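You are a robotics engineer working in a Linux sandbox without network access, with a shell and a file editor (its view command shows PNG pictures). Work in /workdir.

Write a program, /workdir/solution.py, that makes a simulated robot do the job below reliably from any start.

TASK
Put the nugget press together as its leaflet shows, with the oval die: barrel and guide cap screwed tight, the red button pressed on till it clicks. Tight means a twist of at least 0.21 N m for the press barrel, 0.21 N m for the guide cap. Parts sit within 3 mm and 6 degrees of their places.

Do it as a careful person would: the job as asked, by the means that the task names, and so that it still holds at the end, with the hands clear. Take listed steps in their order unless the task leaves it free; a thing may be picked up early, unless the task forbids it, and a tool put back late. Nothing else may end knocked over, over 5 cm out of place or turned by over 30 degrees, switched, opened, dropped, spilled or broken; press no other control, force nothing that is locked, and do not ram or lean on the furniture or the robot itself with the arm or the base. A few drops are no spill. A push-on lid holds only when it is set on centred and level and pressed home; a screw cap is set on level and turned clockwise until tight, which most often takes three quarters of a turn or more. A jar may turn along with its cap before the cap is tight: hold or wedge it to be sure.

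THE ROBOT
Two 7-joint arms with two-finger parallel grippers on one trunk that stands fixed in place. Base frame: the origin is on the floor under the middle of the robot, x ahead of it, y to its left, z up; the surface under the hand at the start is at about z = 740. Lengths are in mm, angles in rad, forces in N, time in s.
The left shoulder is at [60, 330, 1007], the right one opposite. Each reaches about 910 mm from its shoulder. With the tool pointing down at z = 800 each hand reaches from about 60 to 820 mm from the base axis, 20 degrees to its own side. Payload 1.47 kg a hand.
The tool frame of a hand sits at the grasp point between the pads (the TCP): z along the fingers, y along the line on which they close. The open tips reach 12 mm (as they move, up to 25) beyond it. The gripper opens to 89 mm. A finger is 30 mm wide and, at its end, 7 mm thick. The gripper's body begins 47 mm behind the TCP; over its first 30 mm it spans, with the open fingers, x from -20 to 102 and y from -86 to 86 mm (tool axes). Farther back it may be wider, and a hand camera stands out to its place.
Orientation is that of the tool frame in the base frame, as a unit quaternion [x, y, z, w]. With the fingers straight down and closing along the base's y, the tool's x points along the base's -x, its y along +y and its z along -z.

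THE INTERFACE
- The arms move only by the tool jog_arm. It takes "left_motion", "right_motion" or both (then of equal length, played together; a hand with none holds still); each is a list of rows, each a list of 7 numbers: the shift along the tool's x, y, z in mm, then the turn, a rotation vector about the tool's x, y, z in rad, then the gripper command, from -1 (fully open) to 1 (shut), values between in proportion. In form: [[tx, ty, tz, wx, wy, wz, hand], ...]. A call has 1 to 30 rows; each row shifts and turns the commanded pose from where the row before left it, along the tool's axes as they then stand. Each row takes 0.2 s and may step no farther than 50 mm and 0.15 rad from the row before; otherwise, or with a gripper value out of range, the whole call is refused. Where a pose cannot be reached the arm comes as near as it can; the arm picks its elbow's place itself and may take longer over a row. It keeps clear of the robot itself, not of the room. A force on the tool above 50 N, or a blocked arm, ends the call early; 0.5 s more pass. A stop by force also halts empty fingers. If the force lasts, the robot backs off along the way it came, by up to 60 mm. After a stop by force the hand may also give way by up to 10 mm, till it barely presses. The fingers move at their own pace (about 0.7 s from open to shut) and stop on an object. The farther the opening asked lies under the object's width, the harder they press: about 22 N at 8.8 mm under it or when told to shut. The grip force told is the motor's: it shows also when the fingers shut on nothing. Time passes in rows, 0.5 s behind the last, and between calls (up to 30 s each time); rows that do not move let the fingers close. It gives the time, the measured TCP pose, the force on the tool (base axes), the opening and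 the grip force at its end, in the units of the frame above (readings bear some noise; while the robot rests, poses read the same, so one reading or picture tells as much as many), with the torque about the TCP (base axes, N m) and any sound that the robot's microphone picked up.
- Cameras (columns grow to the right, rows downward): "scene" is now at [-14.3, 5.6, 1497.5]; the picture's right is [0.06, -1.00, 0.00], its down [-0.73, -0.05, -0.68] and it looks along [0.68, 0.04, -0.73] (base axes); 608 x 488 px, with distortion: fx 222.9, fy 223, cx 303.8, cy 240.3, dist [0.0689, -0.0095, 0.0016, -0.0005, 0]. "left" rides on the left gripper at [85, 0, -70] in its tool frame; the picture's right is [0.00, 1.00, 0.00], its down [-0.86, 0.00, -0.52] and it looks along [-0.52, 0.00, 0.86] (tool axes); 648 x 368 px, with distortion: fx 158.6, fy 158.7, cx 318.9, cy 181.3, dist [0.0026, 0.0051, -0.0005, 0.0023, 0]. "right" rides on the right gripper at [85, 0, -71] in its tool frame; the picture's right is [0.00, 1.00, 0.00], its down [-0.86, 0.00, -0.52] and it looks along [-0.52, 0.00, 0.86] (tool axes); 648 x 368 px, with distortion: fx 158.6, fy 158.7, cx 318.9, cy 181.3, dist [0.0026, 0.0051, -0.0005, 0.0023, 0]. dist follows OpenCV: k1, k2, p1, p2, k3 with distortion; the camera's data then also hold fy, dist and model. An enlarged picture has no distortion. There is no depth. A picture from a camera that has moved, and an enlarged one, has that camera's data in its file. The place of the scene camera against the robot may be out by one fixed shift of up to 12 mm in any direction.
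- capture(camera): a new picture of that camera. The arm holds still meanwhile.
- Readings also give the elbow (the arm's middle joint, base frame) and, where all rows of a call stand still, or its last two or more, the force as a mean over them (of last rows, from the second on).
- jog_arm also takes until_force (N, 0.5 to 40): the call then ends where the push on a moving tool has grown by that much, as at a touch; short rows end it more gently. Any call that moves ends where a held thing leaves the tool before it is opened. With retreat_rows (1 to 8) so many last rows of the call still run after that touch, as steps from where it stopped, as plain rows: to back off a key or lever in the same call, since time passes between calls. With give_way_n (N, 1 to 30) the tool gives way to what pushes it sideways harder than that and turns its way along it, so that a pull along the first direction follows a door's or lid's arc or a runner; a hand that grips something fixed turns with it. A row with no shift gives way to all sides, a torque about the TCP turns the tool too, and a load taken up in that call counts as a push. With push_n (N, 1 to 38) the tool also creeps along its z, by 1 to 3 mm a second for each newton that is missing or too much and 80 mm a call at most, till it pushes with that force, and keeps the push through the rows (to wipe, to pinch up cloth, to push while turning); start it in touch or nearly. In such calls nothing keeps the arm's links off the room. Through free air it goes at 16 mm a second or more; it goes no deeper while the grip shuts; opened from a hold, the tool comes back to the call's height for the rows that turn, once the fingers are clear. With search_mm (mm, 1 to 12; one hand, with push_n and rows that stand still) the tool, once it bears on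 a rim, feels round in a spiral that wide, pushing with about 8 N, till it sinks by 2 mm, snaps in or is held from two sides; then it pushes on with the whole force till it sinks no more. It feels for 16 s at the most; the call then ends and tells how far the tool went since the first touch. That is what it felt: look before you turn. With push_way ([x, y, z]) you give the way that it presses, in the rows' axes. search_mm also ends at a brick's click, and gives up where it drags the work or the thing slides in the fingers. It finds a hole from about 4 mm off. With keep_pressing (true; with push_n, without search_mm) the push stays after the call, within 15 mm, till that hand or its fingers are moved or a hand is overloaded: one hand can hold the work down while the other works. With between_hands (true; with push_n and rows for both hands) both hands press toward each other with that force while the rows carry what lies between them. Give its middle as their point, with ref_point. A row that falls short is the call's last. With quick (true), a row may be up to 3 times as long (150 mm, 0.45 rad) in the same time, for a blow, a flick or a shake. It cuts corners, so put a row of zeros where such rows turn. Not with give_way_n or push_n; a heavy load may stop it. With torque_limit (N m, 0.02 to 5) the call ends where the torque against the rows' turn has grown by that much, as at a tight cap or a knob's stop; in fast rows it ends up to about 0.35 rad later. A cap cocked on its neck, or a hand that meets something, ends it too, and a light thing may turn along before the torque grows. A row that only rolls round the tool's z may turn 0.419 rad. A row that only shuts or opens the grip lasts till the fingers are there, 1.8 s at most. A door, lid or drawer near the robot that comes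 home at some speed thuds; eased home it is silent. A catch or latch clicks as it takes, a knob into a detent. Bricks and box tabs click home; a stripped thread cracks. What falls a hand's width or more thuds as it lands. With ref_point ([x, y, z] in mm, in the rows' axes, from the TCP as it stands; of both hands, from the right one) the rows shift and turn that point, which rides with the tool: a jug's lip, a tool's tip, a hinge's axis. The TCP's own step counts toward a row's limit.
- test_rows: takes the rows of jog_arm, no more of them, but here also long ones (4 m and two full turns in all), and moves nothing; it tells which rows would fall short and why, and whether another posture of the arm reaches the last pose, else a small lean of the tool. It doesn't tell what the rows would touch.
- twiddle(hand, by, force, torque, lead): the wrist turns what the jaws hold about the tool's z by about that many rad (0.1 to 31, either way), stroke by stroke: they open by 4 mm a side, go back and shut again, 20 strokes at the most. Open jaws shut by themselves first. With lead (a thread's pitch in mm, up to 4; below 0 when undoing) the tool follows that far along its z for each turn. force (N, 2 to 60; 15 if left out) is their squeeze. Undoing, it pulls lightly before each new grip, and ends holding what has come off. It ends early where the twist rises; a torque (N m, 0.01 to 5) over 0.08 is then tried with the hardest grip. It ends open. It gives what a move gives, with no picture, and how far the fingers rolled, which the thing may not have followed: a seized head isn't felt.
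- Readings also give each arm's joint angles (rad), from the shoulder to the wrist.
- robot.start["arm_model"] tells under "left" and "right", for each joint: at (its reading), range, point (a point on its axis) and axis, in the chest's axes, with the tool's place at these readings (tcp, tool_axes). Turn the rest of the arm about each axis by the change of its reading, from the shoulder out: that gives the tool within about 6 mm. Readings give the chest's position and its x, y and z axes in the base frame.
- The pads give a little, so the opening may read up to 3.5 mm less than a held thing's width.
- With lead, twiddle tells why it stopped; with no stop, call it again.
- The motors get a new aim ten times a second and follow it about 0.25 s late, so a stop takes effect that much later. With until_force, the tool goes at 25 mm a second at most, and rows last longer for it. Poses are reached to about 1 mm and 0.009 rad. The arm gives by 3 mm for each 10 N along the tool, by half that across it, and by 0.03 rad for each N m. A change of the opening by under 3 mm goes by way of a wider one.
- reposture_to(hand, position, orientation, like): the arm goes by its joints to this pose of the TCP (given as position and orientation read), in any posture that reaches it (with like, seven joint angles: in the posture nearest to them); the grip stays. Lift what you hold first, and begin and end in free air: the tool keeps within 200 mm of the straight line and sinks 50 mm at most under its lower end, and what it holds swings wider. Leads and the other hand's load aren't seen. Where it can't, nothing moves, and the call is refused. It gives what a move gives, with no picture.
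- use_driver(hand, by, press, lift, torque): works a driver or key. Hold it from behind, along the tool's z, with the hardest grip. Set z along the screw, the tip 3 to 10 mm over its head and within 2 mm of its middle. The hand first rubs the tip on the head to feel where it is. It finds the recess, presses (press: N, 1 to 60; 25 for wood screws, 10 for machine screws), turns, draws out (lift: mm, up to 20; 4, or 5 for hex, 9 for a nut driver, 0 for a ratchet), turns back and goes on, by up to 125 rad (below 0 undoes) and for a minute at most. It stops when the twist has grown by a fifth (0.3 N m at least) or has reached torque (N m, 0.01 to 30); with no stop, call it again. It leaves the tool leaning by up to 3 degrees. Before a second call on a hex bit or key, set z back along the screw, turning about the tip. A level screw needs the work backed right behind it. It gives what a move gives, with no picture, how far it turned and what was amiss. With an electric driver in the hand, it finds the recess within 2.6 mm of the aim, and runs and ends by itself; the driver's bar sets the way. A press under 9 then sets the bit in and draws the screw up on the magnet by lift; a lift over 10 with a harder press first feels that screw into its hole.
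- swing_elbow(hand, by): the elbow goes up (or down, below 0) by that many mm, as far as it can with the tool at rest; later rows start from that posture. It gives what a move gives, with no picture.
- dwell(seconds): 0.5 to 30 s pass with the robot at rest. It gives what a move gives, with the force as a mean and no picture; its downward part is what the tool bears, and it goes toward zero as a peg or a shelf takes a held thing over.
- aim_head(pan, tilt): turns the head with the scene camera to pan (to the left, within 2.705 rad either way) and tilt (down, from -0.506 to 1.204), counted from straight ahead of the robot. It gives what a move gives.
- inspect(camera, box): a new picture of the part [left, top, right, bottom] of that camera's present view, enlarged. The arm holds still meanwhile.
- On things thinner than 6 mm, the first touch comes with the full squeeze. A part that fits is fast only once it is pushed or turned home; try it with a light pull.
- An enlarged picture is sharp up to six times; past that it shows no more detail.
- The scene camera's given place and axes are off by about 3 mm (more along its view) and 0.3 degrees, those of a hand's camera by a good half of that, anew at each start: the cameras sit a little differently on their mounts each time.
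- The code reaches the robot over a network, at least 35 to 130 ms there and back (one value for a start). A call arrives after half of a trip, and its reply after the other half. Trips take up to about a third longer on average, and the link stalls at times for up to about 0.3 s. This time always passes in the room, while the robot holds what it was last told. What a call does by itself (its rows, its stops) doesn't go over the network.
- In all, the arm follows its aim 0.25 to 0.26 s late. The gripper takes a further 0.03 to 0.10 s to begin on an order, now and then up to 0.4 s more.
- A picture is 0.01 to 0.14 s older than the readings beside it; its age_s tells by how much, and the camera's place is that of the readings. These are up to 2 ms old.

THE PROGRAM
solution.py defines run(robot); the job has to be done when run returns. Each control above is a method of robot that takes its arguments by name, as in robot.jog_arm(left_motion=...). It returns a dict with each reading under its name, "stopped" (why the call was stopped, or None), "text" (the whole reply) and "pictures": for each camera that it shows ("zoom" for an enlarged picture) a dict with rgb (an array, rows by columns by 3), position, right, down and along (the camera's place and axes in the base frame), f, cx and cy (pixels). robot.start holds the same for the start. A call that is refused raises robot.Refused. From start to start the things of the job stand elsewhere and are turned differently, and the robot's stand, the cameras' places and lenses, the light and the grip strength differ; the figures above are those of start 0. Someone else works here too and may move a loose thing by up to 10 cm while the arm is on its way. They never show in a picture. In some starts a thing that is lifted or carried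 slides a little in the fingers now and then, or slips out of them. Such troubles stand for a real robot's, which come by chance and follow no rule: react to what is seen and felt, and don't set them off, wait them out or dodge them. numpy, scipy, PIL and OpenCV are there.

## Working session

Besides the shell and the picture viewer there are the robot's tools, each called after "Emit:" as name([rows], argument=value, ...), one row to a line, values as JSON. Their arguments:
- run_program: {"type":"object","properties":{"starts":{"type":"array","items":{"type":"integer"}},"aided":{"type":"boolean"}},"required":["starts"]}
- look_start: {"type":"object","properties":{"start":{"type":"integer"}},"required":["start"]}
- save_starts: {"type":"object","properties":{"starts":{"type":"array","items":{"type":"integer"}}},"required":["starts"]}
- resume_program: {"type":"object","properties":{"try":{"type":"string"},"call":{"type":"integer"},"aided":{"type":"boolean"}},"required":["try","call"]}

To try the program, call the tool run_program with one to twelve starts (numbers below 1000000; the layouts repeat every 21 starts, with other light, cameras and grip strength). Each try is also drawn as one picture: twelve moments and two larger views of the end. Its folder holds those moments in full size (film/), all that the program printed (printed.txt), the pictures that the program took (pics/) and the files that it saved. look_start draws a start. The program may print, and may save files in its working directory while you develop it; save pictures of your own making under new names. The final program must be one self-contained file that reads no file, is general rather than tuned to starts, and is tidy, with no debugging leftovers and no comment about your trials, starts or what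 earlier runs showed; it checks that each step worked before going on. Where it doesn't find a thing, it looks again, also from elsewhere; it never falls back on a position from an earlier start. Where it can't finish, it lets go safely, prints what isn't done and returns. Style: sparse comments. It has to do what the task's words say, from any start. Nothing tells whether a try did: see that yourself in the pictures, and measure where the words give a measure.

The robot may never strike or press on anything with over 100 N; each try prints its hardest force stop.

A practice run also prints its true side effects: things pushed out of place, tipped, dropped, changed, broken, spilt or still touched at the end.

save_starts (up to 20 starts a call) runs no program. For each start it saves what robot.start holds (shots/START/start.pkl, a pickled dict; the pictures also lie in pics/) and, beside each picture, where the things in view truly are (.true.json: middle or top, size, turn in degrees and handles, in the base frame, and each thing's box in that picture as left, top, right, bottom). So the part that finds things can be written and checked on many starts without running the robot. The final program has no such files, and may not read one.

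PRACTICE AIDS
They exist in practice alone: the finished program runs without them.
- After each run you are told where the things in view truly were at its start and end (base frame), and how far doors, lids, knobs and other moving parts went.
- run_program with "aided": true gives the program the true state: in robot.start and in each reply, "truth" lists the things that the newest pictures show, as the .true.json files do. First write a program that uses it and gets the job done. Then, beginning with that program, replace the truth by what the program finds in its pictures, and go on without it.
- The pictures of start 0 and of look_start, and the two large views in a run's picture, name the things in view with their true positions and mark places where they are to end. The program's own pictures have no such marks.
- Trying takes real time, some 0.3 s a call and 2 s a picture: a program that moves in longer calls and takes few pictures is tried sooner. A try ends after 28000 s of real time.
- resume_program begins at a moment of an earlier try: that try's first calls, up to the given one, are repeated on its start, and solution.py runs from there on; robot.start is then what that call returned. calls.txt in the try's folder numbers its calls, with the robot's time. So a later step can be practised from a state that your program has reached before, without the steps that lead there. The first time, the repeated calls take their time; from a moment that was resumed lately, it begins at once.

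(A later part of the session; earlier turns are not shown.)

Emit:
run_program(starts=[20,35,213,217,227,222], aided=false)

```text
start 20: the program ran to its end; ended at 1188 s after 646 calls; force stops 0; side effects: none; picture: runs/040_start20/film.png
truly, at the start (base frame, mm): catch pan middle [717.0, -135.0, 751.0], turned -3.0 degrees; oval die middle [565.0, 163.0, 758.0], turned -78.0 degrees; press piston middle [765.0, 254.0, 801.0], turned 87.0 degrees; portion sleeve middle [612.0, 14.0, 747.0], turned -21.0 degrees; press handle middle [651.0, -230.0, 747.0], turned 1.0 degrees; press barrel middle [707.0, 163.0, 773.0], turned -98.0 degrees; guide cap middle [597.0, -120.0, 753.0], turned -133.0 degrees; handle button middle [599.0, -42.0, 748.0], turned -95.0 degrees; die board middle [571.0, 206.0, 747.0], turned -98.0 degrees; noodle die middle [578.0, 248.0, 758.0], turned -98.0 degrees; nugget press stand middle [713.0, 30.0, 772.0], turned -90.0 degrees; party box cover middle [628.0, -372.0, 757.0], turned 0.0 degrees; enamel pot cover middle [598.0, 440.0, 761.0], turned -90.0 degrees; gauze strainer middle [726.0, 362.0, 752.0], turned -90.0 degrees; gold divider middle [568.0, -507.0, 768.0], turned -90.0 degrees
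truly, at the end (base frame, mm): catch pan middle [710.0, 32.0, 765.0], turned -89.0 degrees; oval die middle [722.0, 30.0, 793.0], turned -89.0 degrees; press piston middle [723.0, 30.0, 857.0], turned 86.0 degrees; portion sleeve middle [723.0, 30.0, 886.0], turned -21.0 degrees; press handle middle [723.0, 30.0, 900.0], turned 90.0 degrees; press barrel middle [723.0, 30.0, 829.0], turned -110.0 degrees; guide cap middle [723.0, 30.0, 866.0], turned -112.0 degrees; handle button middle [723.0, 30.0, 916.0], turned -115.0 degrees; gold divider middle [568.0, -537.0, 768.0], turned -90.0 degrees; gold divider middle [568.0, -507.0, 768.0], turned -90.0 degrees; charcoal cartridge middle [588.0, 630.0, 761.0], turned -90.0 degrees; divider holder middle [568.0, -522.0, 749.0], turned -90.0 degrees; oil filter pot middle [723.0, 525.0, 790.0], turned -90.0 degrees; enamel pot cover middle [598.0, 440.0, 761.0], turned -90.0 degrees; filter bowl middle [723.0, 697.0, 772.0], turned -90.0 degrees; roll rack middle [730.0, -660.0, 749.0], turned 0.0 degrees
Trying again: the catch pan is not where it was.
The press is put together.

start 35: the program ran to its end; ended at 1210 s after 705 calls; force stops 0; side effects: none; picture: runs/040_start35/film.png
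truly, at the start (base frame, mm): catch pan middle [719.0, -212.0, 751.0], turned -89.0 degrees; oval die middle [629.0, 55.0, 758.0], turned -72.0 degrees; press piston middle [728.0, 87.0, 801.0], turned -55.0 degrees; portion sleeve middle [636.0, -220.0, 747.0], turned -75.0 degrees; press handle middle [722.0, -306.0, 747.0], turned -163.0 degrees; press barrel middle [582.0, -80.0, 773.0], turned -126.0 degrees; guide cap middle [553.0, -181.0, 753.0], turned -135.0 degrees; handle button middle [542.0, -267.0, 748.0], turned -162.0 degrees; noodle die middle [633.0, 141.0, 758.0], turned -92.0 degrees; die board middle [631.0, 98.0, 747.0], turned -92.0 degrees
truly, at the end (base frame, mm): catch pan middle [709.0, -69.0, 765.0], turned -90.0 degrees; oval die middle [722.0, -70.0, 793.0], turned -92.0 degrees; press piston middle [723.0, -70.0, 857.0], turned -52.0 degrees; portion sleeve middle [723.0, -70.0, 886.0], turned -87.0 degrees; press handle middle [723.0, -70.0, 900.0], turned -90.0 degrees; press barrel middle [723.0, -70.0, 829.0], turned -89.0 degrees; guide cap middle [723.0, -70.0, 866.0], turned -118.0 degrees; handle button middle [723.0, -70.0, 916.0], turned -164.0 degrees; gold divider middle [568.0, -607.0, 768.0], turned -90.0 degrees; gold divider middle [568.0, -637.0, 768.0], turned -90.0 degrees; divider holder middle [568.0, -622.0, 749.0], turned -90.0 degrees; charcoal cartridge middle [588.0, 530.0, 761.0], turned -90.0 degrees; party box cover middle [628.0, -472.0, 757.0], turned 0.0 degrees; filter bowl middle [723.0, 597.0, 772.0], turned -90.0 degrees; oil filter pot middle [723.0, 425.0, 790.0], turned -90.0 degrees; roll rack middle [730.0, -760.0, 749.0], turned 0.0 degrees
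Trying again: the sleeve is not where it was.
The press is put together.

start 213: the program ran to its end; ended at 1033 s after 612 calls; force stops 0; side effects: none; picture: runs/040_start213/film.png
truly, at the start (base frame, mm): catch pan middle [720.0, -112.0, 751.0], turned -86.0 degrees; oval die middle [582.0, 164.0, 758.0], turned -86.0 degrees; press piston middle [736.0, 255.0, 801.0], turned -113.0 degrees; portion sleeve middle [721.0, -189.0, 747.0], turned -1.0 degrees; press handle middle [581.0, -235.0, 747.0], turned -168.0 degrees; press barrel middle [729.0, 156.0, 773.0], turned -115.0 degrees; guide cap middle [581.0, -19.0, 753.0], turned -125.0 degrees; handle button middle [599.0, 67.0, 748.0], turned -178.0 degrees; party box cover middle [628.0, -372.0, 757.0], turned 0.0 degrees; gold divider middle [568.0, -507.0, 768.0], turned -90.0 degrees; gold divider middle [568.0, -537.0, 768.0], turned -90.0 degrees; divider holder middle [568.0, -522.0, 749.0], turned -90.0 degrees; noodle die middle [605.0, 247.0, 758.0], turned -106.0 degrees; die board middle [593.0, 206.0, 747.0], turned -106.0 degrees; nugget press stand middle [713.0, 30.0, 772.0], turned -90.0 degrees; enamel pot cover middle [598.0, 440.0, 761.0], turned -90.0 degrees
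truly, at the end (base frame, mm): catch pan middle [710.0, 31.0, 765.0], turned -90.0 degrees; oval die middle [723.0, 30.0, 793.0], turned -92.0 degrees; press piston middle [723.0, 30.0, 857.0], turned -113.0 degrees; portion sleeve middle [723.0, 31.0, 886.0], turned -1.0 degrees; press handle middle [723.0, 30.0, 900.0], turned -90.0 degrees; press barrel middle [723.0, 30.0, 829.0], turned -104.0 degrees; guide cap middle [723.0, 30.0, 866.0], turned -170.0 degrees; handle button middle [723.0, 30.0, 916.0], turned -167.0 degrees; gold divider middle [568.0, -537.0, 768.0], turned -90.0 degrees; gold divider middle [568.0, -507.0, 768.0], turned -90.0 degrees; charcoal cartridge middle [588.0, 630.0, 761.0], turned -90.0 degrees; divider holder middle [568.0, -522.0, 749.0], turned -90.0 degrees; oil filter pot middle [723.0, 525.0, 790.0], turned -90.0 degrees; enamel pot cover middle [598.0, 440.0, 761.0], turned -90.0 degrees; filter bowl middle [723.0, 697.0, 772.0], turned -90.0 degrees; roll rack middle [730.0, -660.0, 749.0], turned 0.0 degrees
The press is put together.

start 217: the program ran to its end; ended at 1244 s after 737 calls; force stops 0; side effects: none; picture: runs/040_start217/film.png
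truly, at the start (base frame, mm): catch pan middle [708.0, -64.0, 751.0], turned -93.0 degrees; oval die middle [601.0, 234.0, 758.0], turned -49.0 degrees; press piston middle [706.0, 265.0, 801.0], turned -118.0 degrees; portion sleeve middle [556.0, -107.0, 747.0], turned -110.0 degrees; press handle middle [734.0, -171.0, 747.0], turned -36.0 degrees; press barrel middle [581.0, 75.0, 773.0], turned -81.0 degrees; guide cap middle [554.0, -42.0, 753.0], turned -96.0 degrees; handle button middle [620.0, -91.0, 748.0], turned 77.0 degrees; party box cover middle [628.0, -322.0, 757.0], turned 0.0 degrees; noodle die middle [570.0, 314.0, 758.0], turned -69.0 degrees; die board middle [585.0, 274.0, 747.0], turned -69.0 degrees; gold divider middle [568.0, -457.0, 768.0], turned -90.0 degrees
truly, at the end (base frame, mm): catch pan middle [709.0, 81.0, 765.0], turned -90.0 degrees; oval die middle [723.0, 80.0, 793.0], turned -90.0 degrees; press piston middle [723.0, 80.0, 857.0], turned -118.0 degrees; portion sleeve middle [723.0, 80.0, 886.0], turned -104.0 degrees; press handle middle [723.0, 80.0, 900.0], turned -90.0 degrees; press barrel middle [723.0, 80.0, 829.0], turned -55.0 degrees; guide cap middle [723.0, 80.0, 866.0], turned -56.0 degrees; handle button middle [723.0, 80.0, 916.0], turned 67.0 degrees; gold divider middle [568.0, -487.0, 768.0], turned -90.0 degrees; charcoal cartridge middle [588.0, 680.0, 761.0], turned -90.0 degrees; gold divider middle [568.0, -457.0, 768.0], turned -90.0 degrees; enamel pot cover middle [598.0, 490.0, 761.0], turned -90.0 degrees; divider holder middle [568.0, -472.0, 749.0], turned -90.0 degrees; oil filter pot middle [723.0, 575.0, 790.0], turned -90.0 degrees; roll rack middle [730.0, -610.0, 749.0], turned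 0.0 degrees; filter bowl middle [723.0, 747.0, 772.0], turned -90.0 degrees
Trying again: the sleeve is not where it was.
The press is put together.

start 227: the program ran to its end; ended at 90 s after 46 calls; force stops 0; side effects: none; picture: runs/040_start227/film.png
truly, at the start (base frame, mm): catch pan middle [697.0, -133.0, 751.0], turned -91.0 degrees; oval die middle [598.0, 137.0, 758.0], turned -70.0 degrees; press piston middle [719.0, 168.0, 801.0], turned 80.0 degrees; portion sleeve middle [528.0, 134.0, 747.0], turned 57.0 degrees; press handle middle [656.0, -227.0, 747.0], turned 179.0 degrees; press barrel middle [572.0, 18.0, 773.0], turned -156.0 degrees; guide cap middle [551.0, -104.0, 753.0], turned -86.0 degrees; handle button middle [564.0, -208.0, 748.0], turned 133.0 degrees; noodle die middle [598.0, 223.0, 758.0], turned -90.0 degrees; die board middle [598.0, 180.0, 747.0], turned -90.0 degrees; party box cover middle [628.0, -372.0, 757.0], turned 0.0 degrees; enamel pot cover middle [598.0, 440.0, 761.0], turned -90.0 degrees; gold divider middle [568.0, -507.0, 768.0], turned -90.0 degrees; nugget press stand middle [713.0, 30.0, 772.0], turned -90.0 degrees; gauze strainer middle [726.0, 362.0, 752.0], turned -90.0 degrees; gold divider middle [568.0, -537.0, 768.0], turned -90.0 degrees
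truly, at the end (base frame, mm): catch pan middle [697.0, -133.0, 751.0], turned -91.0 degrees; oval die middle [598.0, 137.0, 758.0], turned -70.0 degrees; press piston middle [719.0, 168.0, 801.0], turned 80.0 degrees; portion sleeve middle [528.0, 134.0, 747.0], turned 57.0 degrees; press handle middle [656.0, -227.0, 747.0], turned 179.0 degrees; press barrel middle [572.0, 18.0, 773.0], turned -156.0 degrees; guide cap middle [551.0, -104.0, 753.0], turned -86.0 degrees; handle button middle [564.0, -208.0, 748.0], turned 133.0 degrees; gold divider middle [568.0, -537.0, 768.0], turned -90.0 degrees; gold divider middle [568.0, -507.0, 768.0], turned -90.0 degrees; charcoal cartridge middle [588.0, 630.0, 761.0], turned -90.0 degrees; divider holder middle [568.0, -522.0, 749.0], turned -90.0 degrees; oil filter pot middle [723.0, 525.0, 790.0], turned -90.0 degrees; enamel pot cover middle [598.0, 440.0, 761.0], turned -90.0 degrees; filter bowl middle [723.0, 697.0, 772.0], turned -90.0 degrees; roll rack middle [730.0, -660.0, 749.0], turned 0.0 degrees
Stopped: the hand cameras do not see the stand well.
Not in place: catch pan, oval die, barrel, piston, guide cap, sleeve, handle, button.

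start 222: the program ran to its end; ended at 1050 s after 598 calls; force stops 0; side effects: none; picture: runs/040_start222/film.png
truly, at the start (base frame, mm): catch pan middle [730.0, -151.0, 751.0], turned -92.0 degrees; oval die middle [584.0, 105.0, 758.0], turned -63.0 degrees; press piston middle [674.0, 182.0, 801.0], turned 103.0 degrees; portion sleeve middle [513.0, -21.0, 747.0], turned 40.0 degrees; press handle middle [680.0, -260.0, 747.0], turned -168.0 degrees; press barrel middle [706.0, 99.0, 773.0], turned -83.0 degrees; guide cap middle [586.0, -101.0, 753.0], turned 94.0 degrees; handle button middle [540.0, -174.0, 748.0], turned -11.0 degrees; party box cover middle [628.0, -422.0, 757.0], turned 0.0 degrees; noodle die middle [575.0, 190.0, 758.0], turned -83.0 degrees; die board middle [580.0, 148.0, 747.0], turned -83.0 degrees; nugget press stand middle [713.0, -20.0, 772.0], turned -90.0 degrees; gold divider middle [568.0, -557.0, 768.0], turned -90.0 degrees; gold divider middle [568.0, -587.0, 768.0], turned -90.0 degrees; divider holder middle [568.0, -572.0, 749.0], turned -90.0 degrees; nugget press leaflet middle [899.0, -20.0, 873.0], turned -90.0 degrees
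truly, at the end (base frame, mm): catch pan middle [710.0, -20.0, 765.0], turned -90.0 degrees; oval die middle [723.0, -19.0, 793.0], turned -91.0 degrees; press piston middle [723.0, -20.0, 857.0], turned 104.0 degrees; portion sleeve middle [723.0, -19.0, 886.0], turned 42.0 degrees; press handle middle [724.0, -20.0, 900.0], turned -90.0 degrees; press barrel middle [723.0, -20.0, 829.0], turned -72.0 degrees; guide cap middle [723.0, -20.0, 866.0], turned 114.0 degrees; handle button middle [723.0, -20.0, 916.0], turned -21.0 degrees; gold divider middle [568.0, -587.0, 768.0], turned -90.0 degrees; gold divider middle [568.0, -557.0, 768.0], turned -90.0 degrees; charcoal cartridge middle [588.0, 580.0, 761.0], turned -90.0 degrees; divider holder middle [568.0, -572.0, 749.0], turned -90.0 degrees; filter bowl middle [723.0, 647.0, 772.0], turned -90.0 degrees; oil filter pot middle [723.0, 475.0, 790.0], turned -90.0 degrees; party box cover middle [628.0, -422.0, 757.0], turned 0.0 degrees; enamel pot cover middle [598.0, 390.0, 761.0], turned -90.0 degrees
The press is put together.
```

```bash
cd /workdir; cat src/e_bench.py; ls runs/040_start227 runs/040_start227/pics; cat runs/040_start227/calls.txt | cut -c1-150
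```

```text
# ---------------------------------------------------------------- finding things

LAID_OUT, STRAYED = (175, 170), (275, 210)  # how far from the middle of a half of the table things may be


def clarity(thing):
    """A good match of a thing in a close look; steel and black show fainter edges."""
    return {PAN: 0.56, PISTON: 0.62, BARREL: 0.65, CAP: 0.67, HANDLE: 0.7}.get(thing, 0.78)


class Bench:
    """Knows where things are, and looks for them."""

    def __init__(self, rig):
        self.rig, self.poses, self.last_seen = rig, {}, {}

    @property
    def stand(self):
        return self.poses[STAND]

    def things(self, *but):
        return [(thing, pose) for thing, pose in self.poses.items() if thing not in but]

    def park(self, but=None):
        for hand in self.rig.hands.values():
            if hand is not but:
                hand.park(self.things())

    def find_stand(self):
        for head, y, within in ((None, 0, 3), ((0, 48), 0, 30), ((25, 48), 350, 30), ((-25, 48), -350, 30)):
            if head:
                self.rig.aim_head(*head)
            middle = np.array([700, y, TABLE + 30])
            view = self.rig.view("scene", middle, 240)
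            match, pose = search(view, STAND, upright(STAND, within=within), middle, (160, 260))
            print("stand", round(match, 2), pose is not None and show(pose), view.grey)  # DBG
            if match > 0.4:
                self.poses[STAND] = pose
                return
        raise Trouble("the stand is not to be seen")

    def overview(self):
        """The left and right halves of the table from the scene camera: pairs of a middle and a view."""
        self.park()
        middles = place(self.stand) + [[-75, 135, 10], [-75, -135, 10]]
        return [(middle, self.rig.view("scene", middle, 170)) for middle in middles]

    def find_leaflet(self, halves):
        views, others = [view for _, view in halves], self.things(LEAFLET)
        starts = ranked(result for turn in np.arange(-8, 8.1, 0.5) for result in peaks(
            views, LEAFLET, self.stand @ shift(90, 0, 1) @ yaw(turn) @ pitch(-60), spread(36, 60, 0, 1.5), 1.5, others))
        match, pose = best_of(views, LEAFLET, starts[:4], FLAT, others)
        print("leaflet", round(match, 2), show(inv(self.stand) @ pose), cpu())  # DBG
        if match:
            self.poses[LEAFLET] = pose

    def standing(self, halves, thing, span):
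        """The best (match, pose) of a thing that stands as it was laid out."""
        rests = upright(thing, within=45 if thing is PAN else 180)
        if thing in (DIE, NOODLE_DIE):
            rests = upright(thing, TABLE + BOARD.high[2]) + rests * (BOARD in self.poses)
        return best(search(view, thing, rests, middle, span, self.things(thing)) for middle, view in halves)

    def survey(self, halves, thing, least):
        match, pose = self.standing(halves, thing, LAID_OUT)
        print("survey", thing.name, round(match, 2), pose is not None and show(pose), cpu())  # DBG
        if match > least:
            self.poses[thing], self.last_seen[thing] = pose, [view.smooth for _, view in halves]

    def lookouts(self, side, height):
        """Poses from which a hand sees the stand from above and aslant, from as far round as it reaches."""
        points = []
        for back, lean, order in ((100, 45, 1), (10, 33, -1)):
            tools = [self.stand @ yaw(azimuth) @ shift(-back, 0, height) @ leaning(0, lean)
                     for azimuth in range(-60, 61, 10)]
            tools = [tool for tool in tools if stretch(side, tool) < 622]
            points += (tools[:1] + tools[1:][-1:])[::order]
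        return points

    def sight_stand(self, hand, tool):
        hand.travel(tool, self.things())
        view = hand.view(carry(self.stand, [-10, 0, 40]), 80)
        starts = [pose for z in (-4, 0, 4)
                  for _, pose in peaks([view], STAND, raised(self.stand, z), spread(22, 22, 0, 1.2), 1.2)]
        match, pose = best_of([view], STAND, starts, [5, 5, 5, 0.3, 0.3, 2])
        print("calib", hand.side, round(match, 2), show(pose), view.grey)  # DBG
        return {view: pose} if match > 0.4 else {}

    def calibrate(self):
        """Measures the stand's place and the hand cameras' mounts, and corrects the scene camera by them."""
        rough, sightings = self.stand, {}
        for hand in self.rig.hands.values():
            for tool in self.lookouts(hand.side, 170):
                with suppress(Trouble):
                    sightings |= self.sight_stand(hand, tool)
            hand.park(self.things())
        if any(sum(view.camera == side for view in sightings) < 2 for side in SIDE):
            raise Trouble("the hand cameras do not see the stand well")
        stand = calibrate(sightings, STAND, rough, self.rig.mounts)
        error = shift(*(place(stand) - place(rough)))
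        self.poses = {thing: error @ pose for thing, pose in self.things()} | {STAND: stand}
        scene = camera_pose(self.rig.lenses["scene"])
        self.rig.mounts["scene"] = inv(scene) @ error @ scene @ self.rig.mounts["scene"]
        print("calibrated", show(stand), [round(view.match(STAND, stand), 2) for view in sightings], cpu())  # DBG

    def near(self, view, thing, span):
        """The best (match, pose) of a thing about where it was last seen; in doubt it has stayed there."""
        pose, others = self.poses[thing], self.things(thing)
        stayed = best_of([view], thing, [pose], FLAT, others)
        if stayed[0] > 0.9 * clarity(thing):
            return stayed
        moved = search(view, thing, [shift(*-place(pose)[:2]) @ pose], place(pose), (span, span), others)
        return moved if moved[0] > stayed[0] + 0.07 else stayed

    def track(self, view, thing, span):
        match, pose = self.near(view, thing, span)
        print("  track", thing.name, round(match, 2), pose is not None and show(pose)); true(thing.name)  # DBG
        if match < 0.35:
            del self.poses[thing]
            raise Trouble(f"the {thing.name} is not where it was")
        self.poses[thing] = pose

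    def refresh(self, loose, wanted):
        """Sees whether the loose things are still in their places; the wanted one is left for a closer search."""
        halves = self.overview()
        for thing in loose:
            if thing in self.poses and any(self.near(view, thing, 4)[0] > 0.4 for _, view in halves):
                if tilt(self.poses[thing]) < 3 and self.poses[thing][2, 3] < TABLE + 3:
                    self.last_seen[thing] = [view.smooth for _, view in halves]
            elif thing in self.poses or thing is not wanted:
                self.survey(halves, thing, 0.5)
        return halves

    def look_at(self, thing, pose):
        """Two views of a thing from well apart, by the hand that sees it best."""
        others, middle = self.things(thing), carry(pose, thing.middle)
        things, points = [*others, (thing, pose)], carry(pose, thing.skin[:60])
        relief, pairs = Relief([*things, (NEIGHBOURS, self.stand)], 13), []
        for side, hand in self.rig.hands.items():
            stations = []
            for azimuth, (back, lean) in itertools.product(range(-80, 81, 20), ((25, 33), (115, 45))):
                tool = shift(*middle) @ yaw(azimuth) @ shift(-back, 0, 25 + thing.radius) @ leaning(0, lean)
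                tool = raised(tool, max(0, relief.rise(carry(tool, hand_skin(80, 18))) + 25))
                if stretch(side, tool) < 622 and twist(side, tool) < 80:
                    eye = place(tool @ self.rig.mounts[side])
                    seen = 1 - hidden(eye, [(tool, 80)], points, others).mean()
                    stations.append((seen * min(1, 200 / norm(eye - middle)), unit(eye - middle), tool))
            for (one, ray, tool), (two, other_ray, other_tool) in itertools.combinations(stations, 2):
                worth = np.sqrt(one * two) * np.minimum(abs(ray - other_ray)[:2], 0.38).sum() * (1.5 - hand.parked / 2)
                pairs.append((worth - abs(azimuth_of(tool) - azimuth_of(other_tool)) / 5000, (hand, tool, other_tool)))
        if not pairs:
            return []
        hand, *tools = best(pairs)[1]
        self.park(but=hand)
        views = []
        for tool in sorted(tools, key=lambda tool: norm(place(tool) - place(hand.pose))):
            hand.travel(tool, things)
            hand.grip(max(hand.opening, 80))
            views.append(hand.view(middle, 1.3 * thing.radius + 15))
        return views

    def examine(self, thing, pose, berths=()):
        """Takes a close look where a thing seems to be, in one of its berths or anyhow; tells whether it is there."""
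        self.poses.pop(thing, None)
        views, others, middle = self.look_at(thing, pose), self.things(), carry(pose, thing.middle)
        if not views:
            return False
        slack, (enough, sure) = [2, 2, 2, 2, 2, 5], clarity(thing) * np.array([0.65, 0.83])
        berths = [berth for berth in berths if norm(carry(berth, thing.middle) - middle) < 70]
        match, found = best_of(views, thing, berths[:1], slack, others)
        if match < sure:
            starts = ranked(result for berth in (*berths, pose)
                            for result in peaks(views, thing, berth, spread(4, 4, 1, 1), 1, others))
            starts = starts[:3] + [climb(views, thing, start, others) for start in starts[:2]]
            match, found = best([(match + 0.02, found), best_of(views, thing, starts, slack, others)])
        if match < sure:
            match, found = best([(match, found), *rummage(views, thing, middle, [12 + thing.radius / 5] * 2, others)])
        print("  examine", thing.name, round(match, 2), found is not None and show(found), CALLS, cpu()); true(thing.name)  # DBG
        if match > enough and match > 0.15 + np.mean([view.chance(thing, found, others) for view in views]):
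            self.poses[thing] = thing.tidy(found)
        return thing in self.poses

    def suspects(self, halves, thing, berths):
        """Poses worth a close look for a thing that is missing."""
        match, pose = best(self.standing(halves, thing, span) for span in (LAID_OUT, STRAYED))
        print("  standing", round(match, 2), pose is not None and show(pose), cpu())  # DBG
        if match > 0.6:
            yield pose
        found = [(0.7 * match, pose)]
        for (_, view), earlier in zip(halves, self.last_seen.get(thing, ())):
            view.compare(earlier)
        for middle, view in halves:
            found += rummage([view], thing, middle, STRAYED, self.things())
            found += [(view.match(thing, berth, self.things()), berth) for berth in berths]
        print("  suspects", [(round(float(m), 2), show(p).round().tolist()) for m, p in sorted(found, key=lambda r: -r[0])[:5] if m], cpu()); true(thing.name)  # DBG
        yield from ranked(result for result in found if result[0] > 0.22)[:8]
        yield berths[0]
        for hand in self.rig.hands.values():
            for tool in self.lookouts(hand.side, 240)[:2]:
                self.park(but=hand)
                hand.travel(tool, self.things())
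                middle = carry(self.stand, [-30, 0, 0])
                found = rummage([hand.view(middle, 190)], thing, middle, (150, 200), self.things())
                print("  suspects", hand.side, [(round(float(m), 2), show(p).round().tolist()) for m, p in sorted(found, key=lambda r: -r[0])[:5]], cpu())  # DBG
                yield from ranked(result for result in found if result[0] > 0.35)[:3]

    def find(self, halves, thing, berths):
        tried = []
        for pose in self.suspects(halves, thing, berths):
            middle = carry(pose, thing.middle)
            if all(norm(middle - other) > 12 for other in tried):
                tried.append(middle)
                if self.examine(thing, pose, berths):
                    return
        raise Lost(f"the {thing.name} is nowhere to be seen")
runs/040_start227:
calls.txt
film
film.png
pics
printed.txt
solution.py

runs/040_start227/pics:
000_left.json
000_left.png
000_right.json
000_right.png
000_scene.json
000_scene.png
005_zoom.json
005_zoom.png
007_zoom.json
007_zoom.png
010_zoom.json
010_zoom.png
016_zoom.json
016_zoom.png
021_zoom.json
021_zoom.png
026_zoom.json
026_zoom.png
031_zoom.json
031_zoom.png
040_zoom.json
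040_zoom.png
045_zoom.json
045_zoom.png
050_zoom.json
050_zoom.png
055_zoom.json
055_zoom.png
1 3.4 s reposture_to
2 7.2 s reposture_to
3 8.4 s dwell
4 8.4 s inspect
5 11.6 s dwell
6 11.7 s inspect
7 12.9 s dwell
8 13.0 s inspect
9 27.2 s test_rows
10 32.0 s jog_arm
11 33.2 s dwell
12 33.2 s inspect
13 34.0 s test_rows
14 38.4 s jog_arm
15 39.6 s dwell
16 39.7 s inspect
17 40.6 s test_rows
18 42.6 s jog_arm
19 43.8 s dwell
20 43.9 s inspect
21 44.7 s test_rows
22 48.7 s jog_arm
23 49.9 s dwell
24 50.0 s inspect
25 51.0 s test_rows
26 56.1 s jog_arm
27 58.7 s reposture_to
28 58.8 s test_rows
29 64.6 s jog_arm
30 65.8 s dwell
31 65.9 s inspect
32 66.7 s test_rows
33 70.7 s jog_arm
34 71.9 s dwell
35 72.0 s inspect
36 73.0 s test_rows
37 75.0 s jog_arm
38 76.1 s dwell
39 76.2 s inspect
40 77.1 s test_rows
41 80.8 s jog_arm
42 82.0 s dwell
43 82.1 s inspect
44 82.9 s test_rows
45 88.5 s jog_arm
46 90.0 s reposture_to
```

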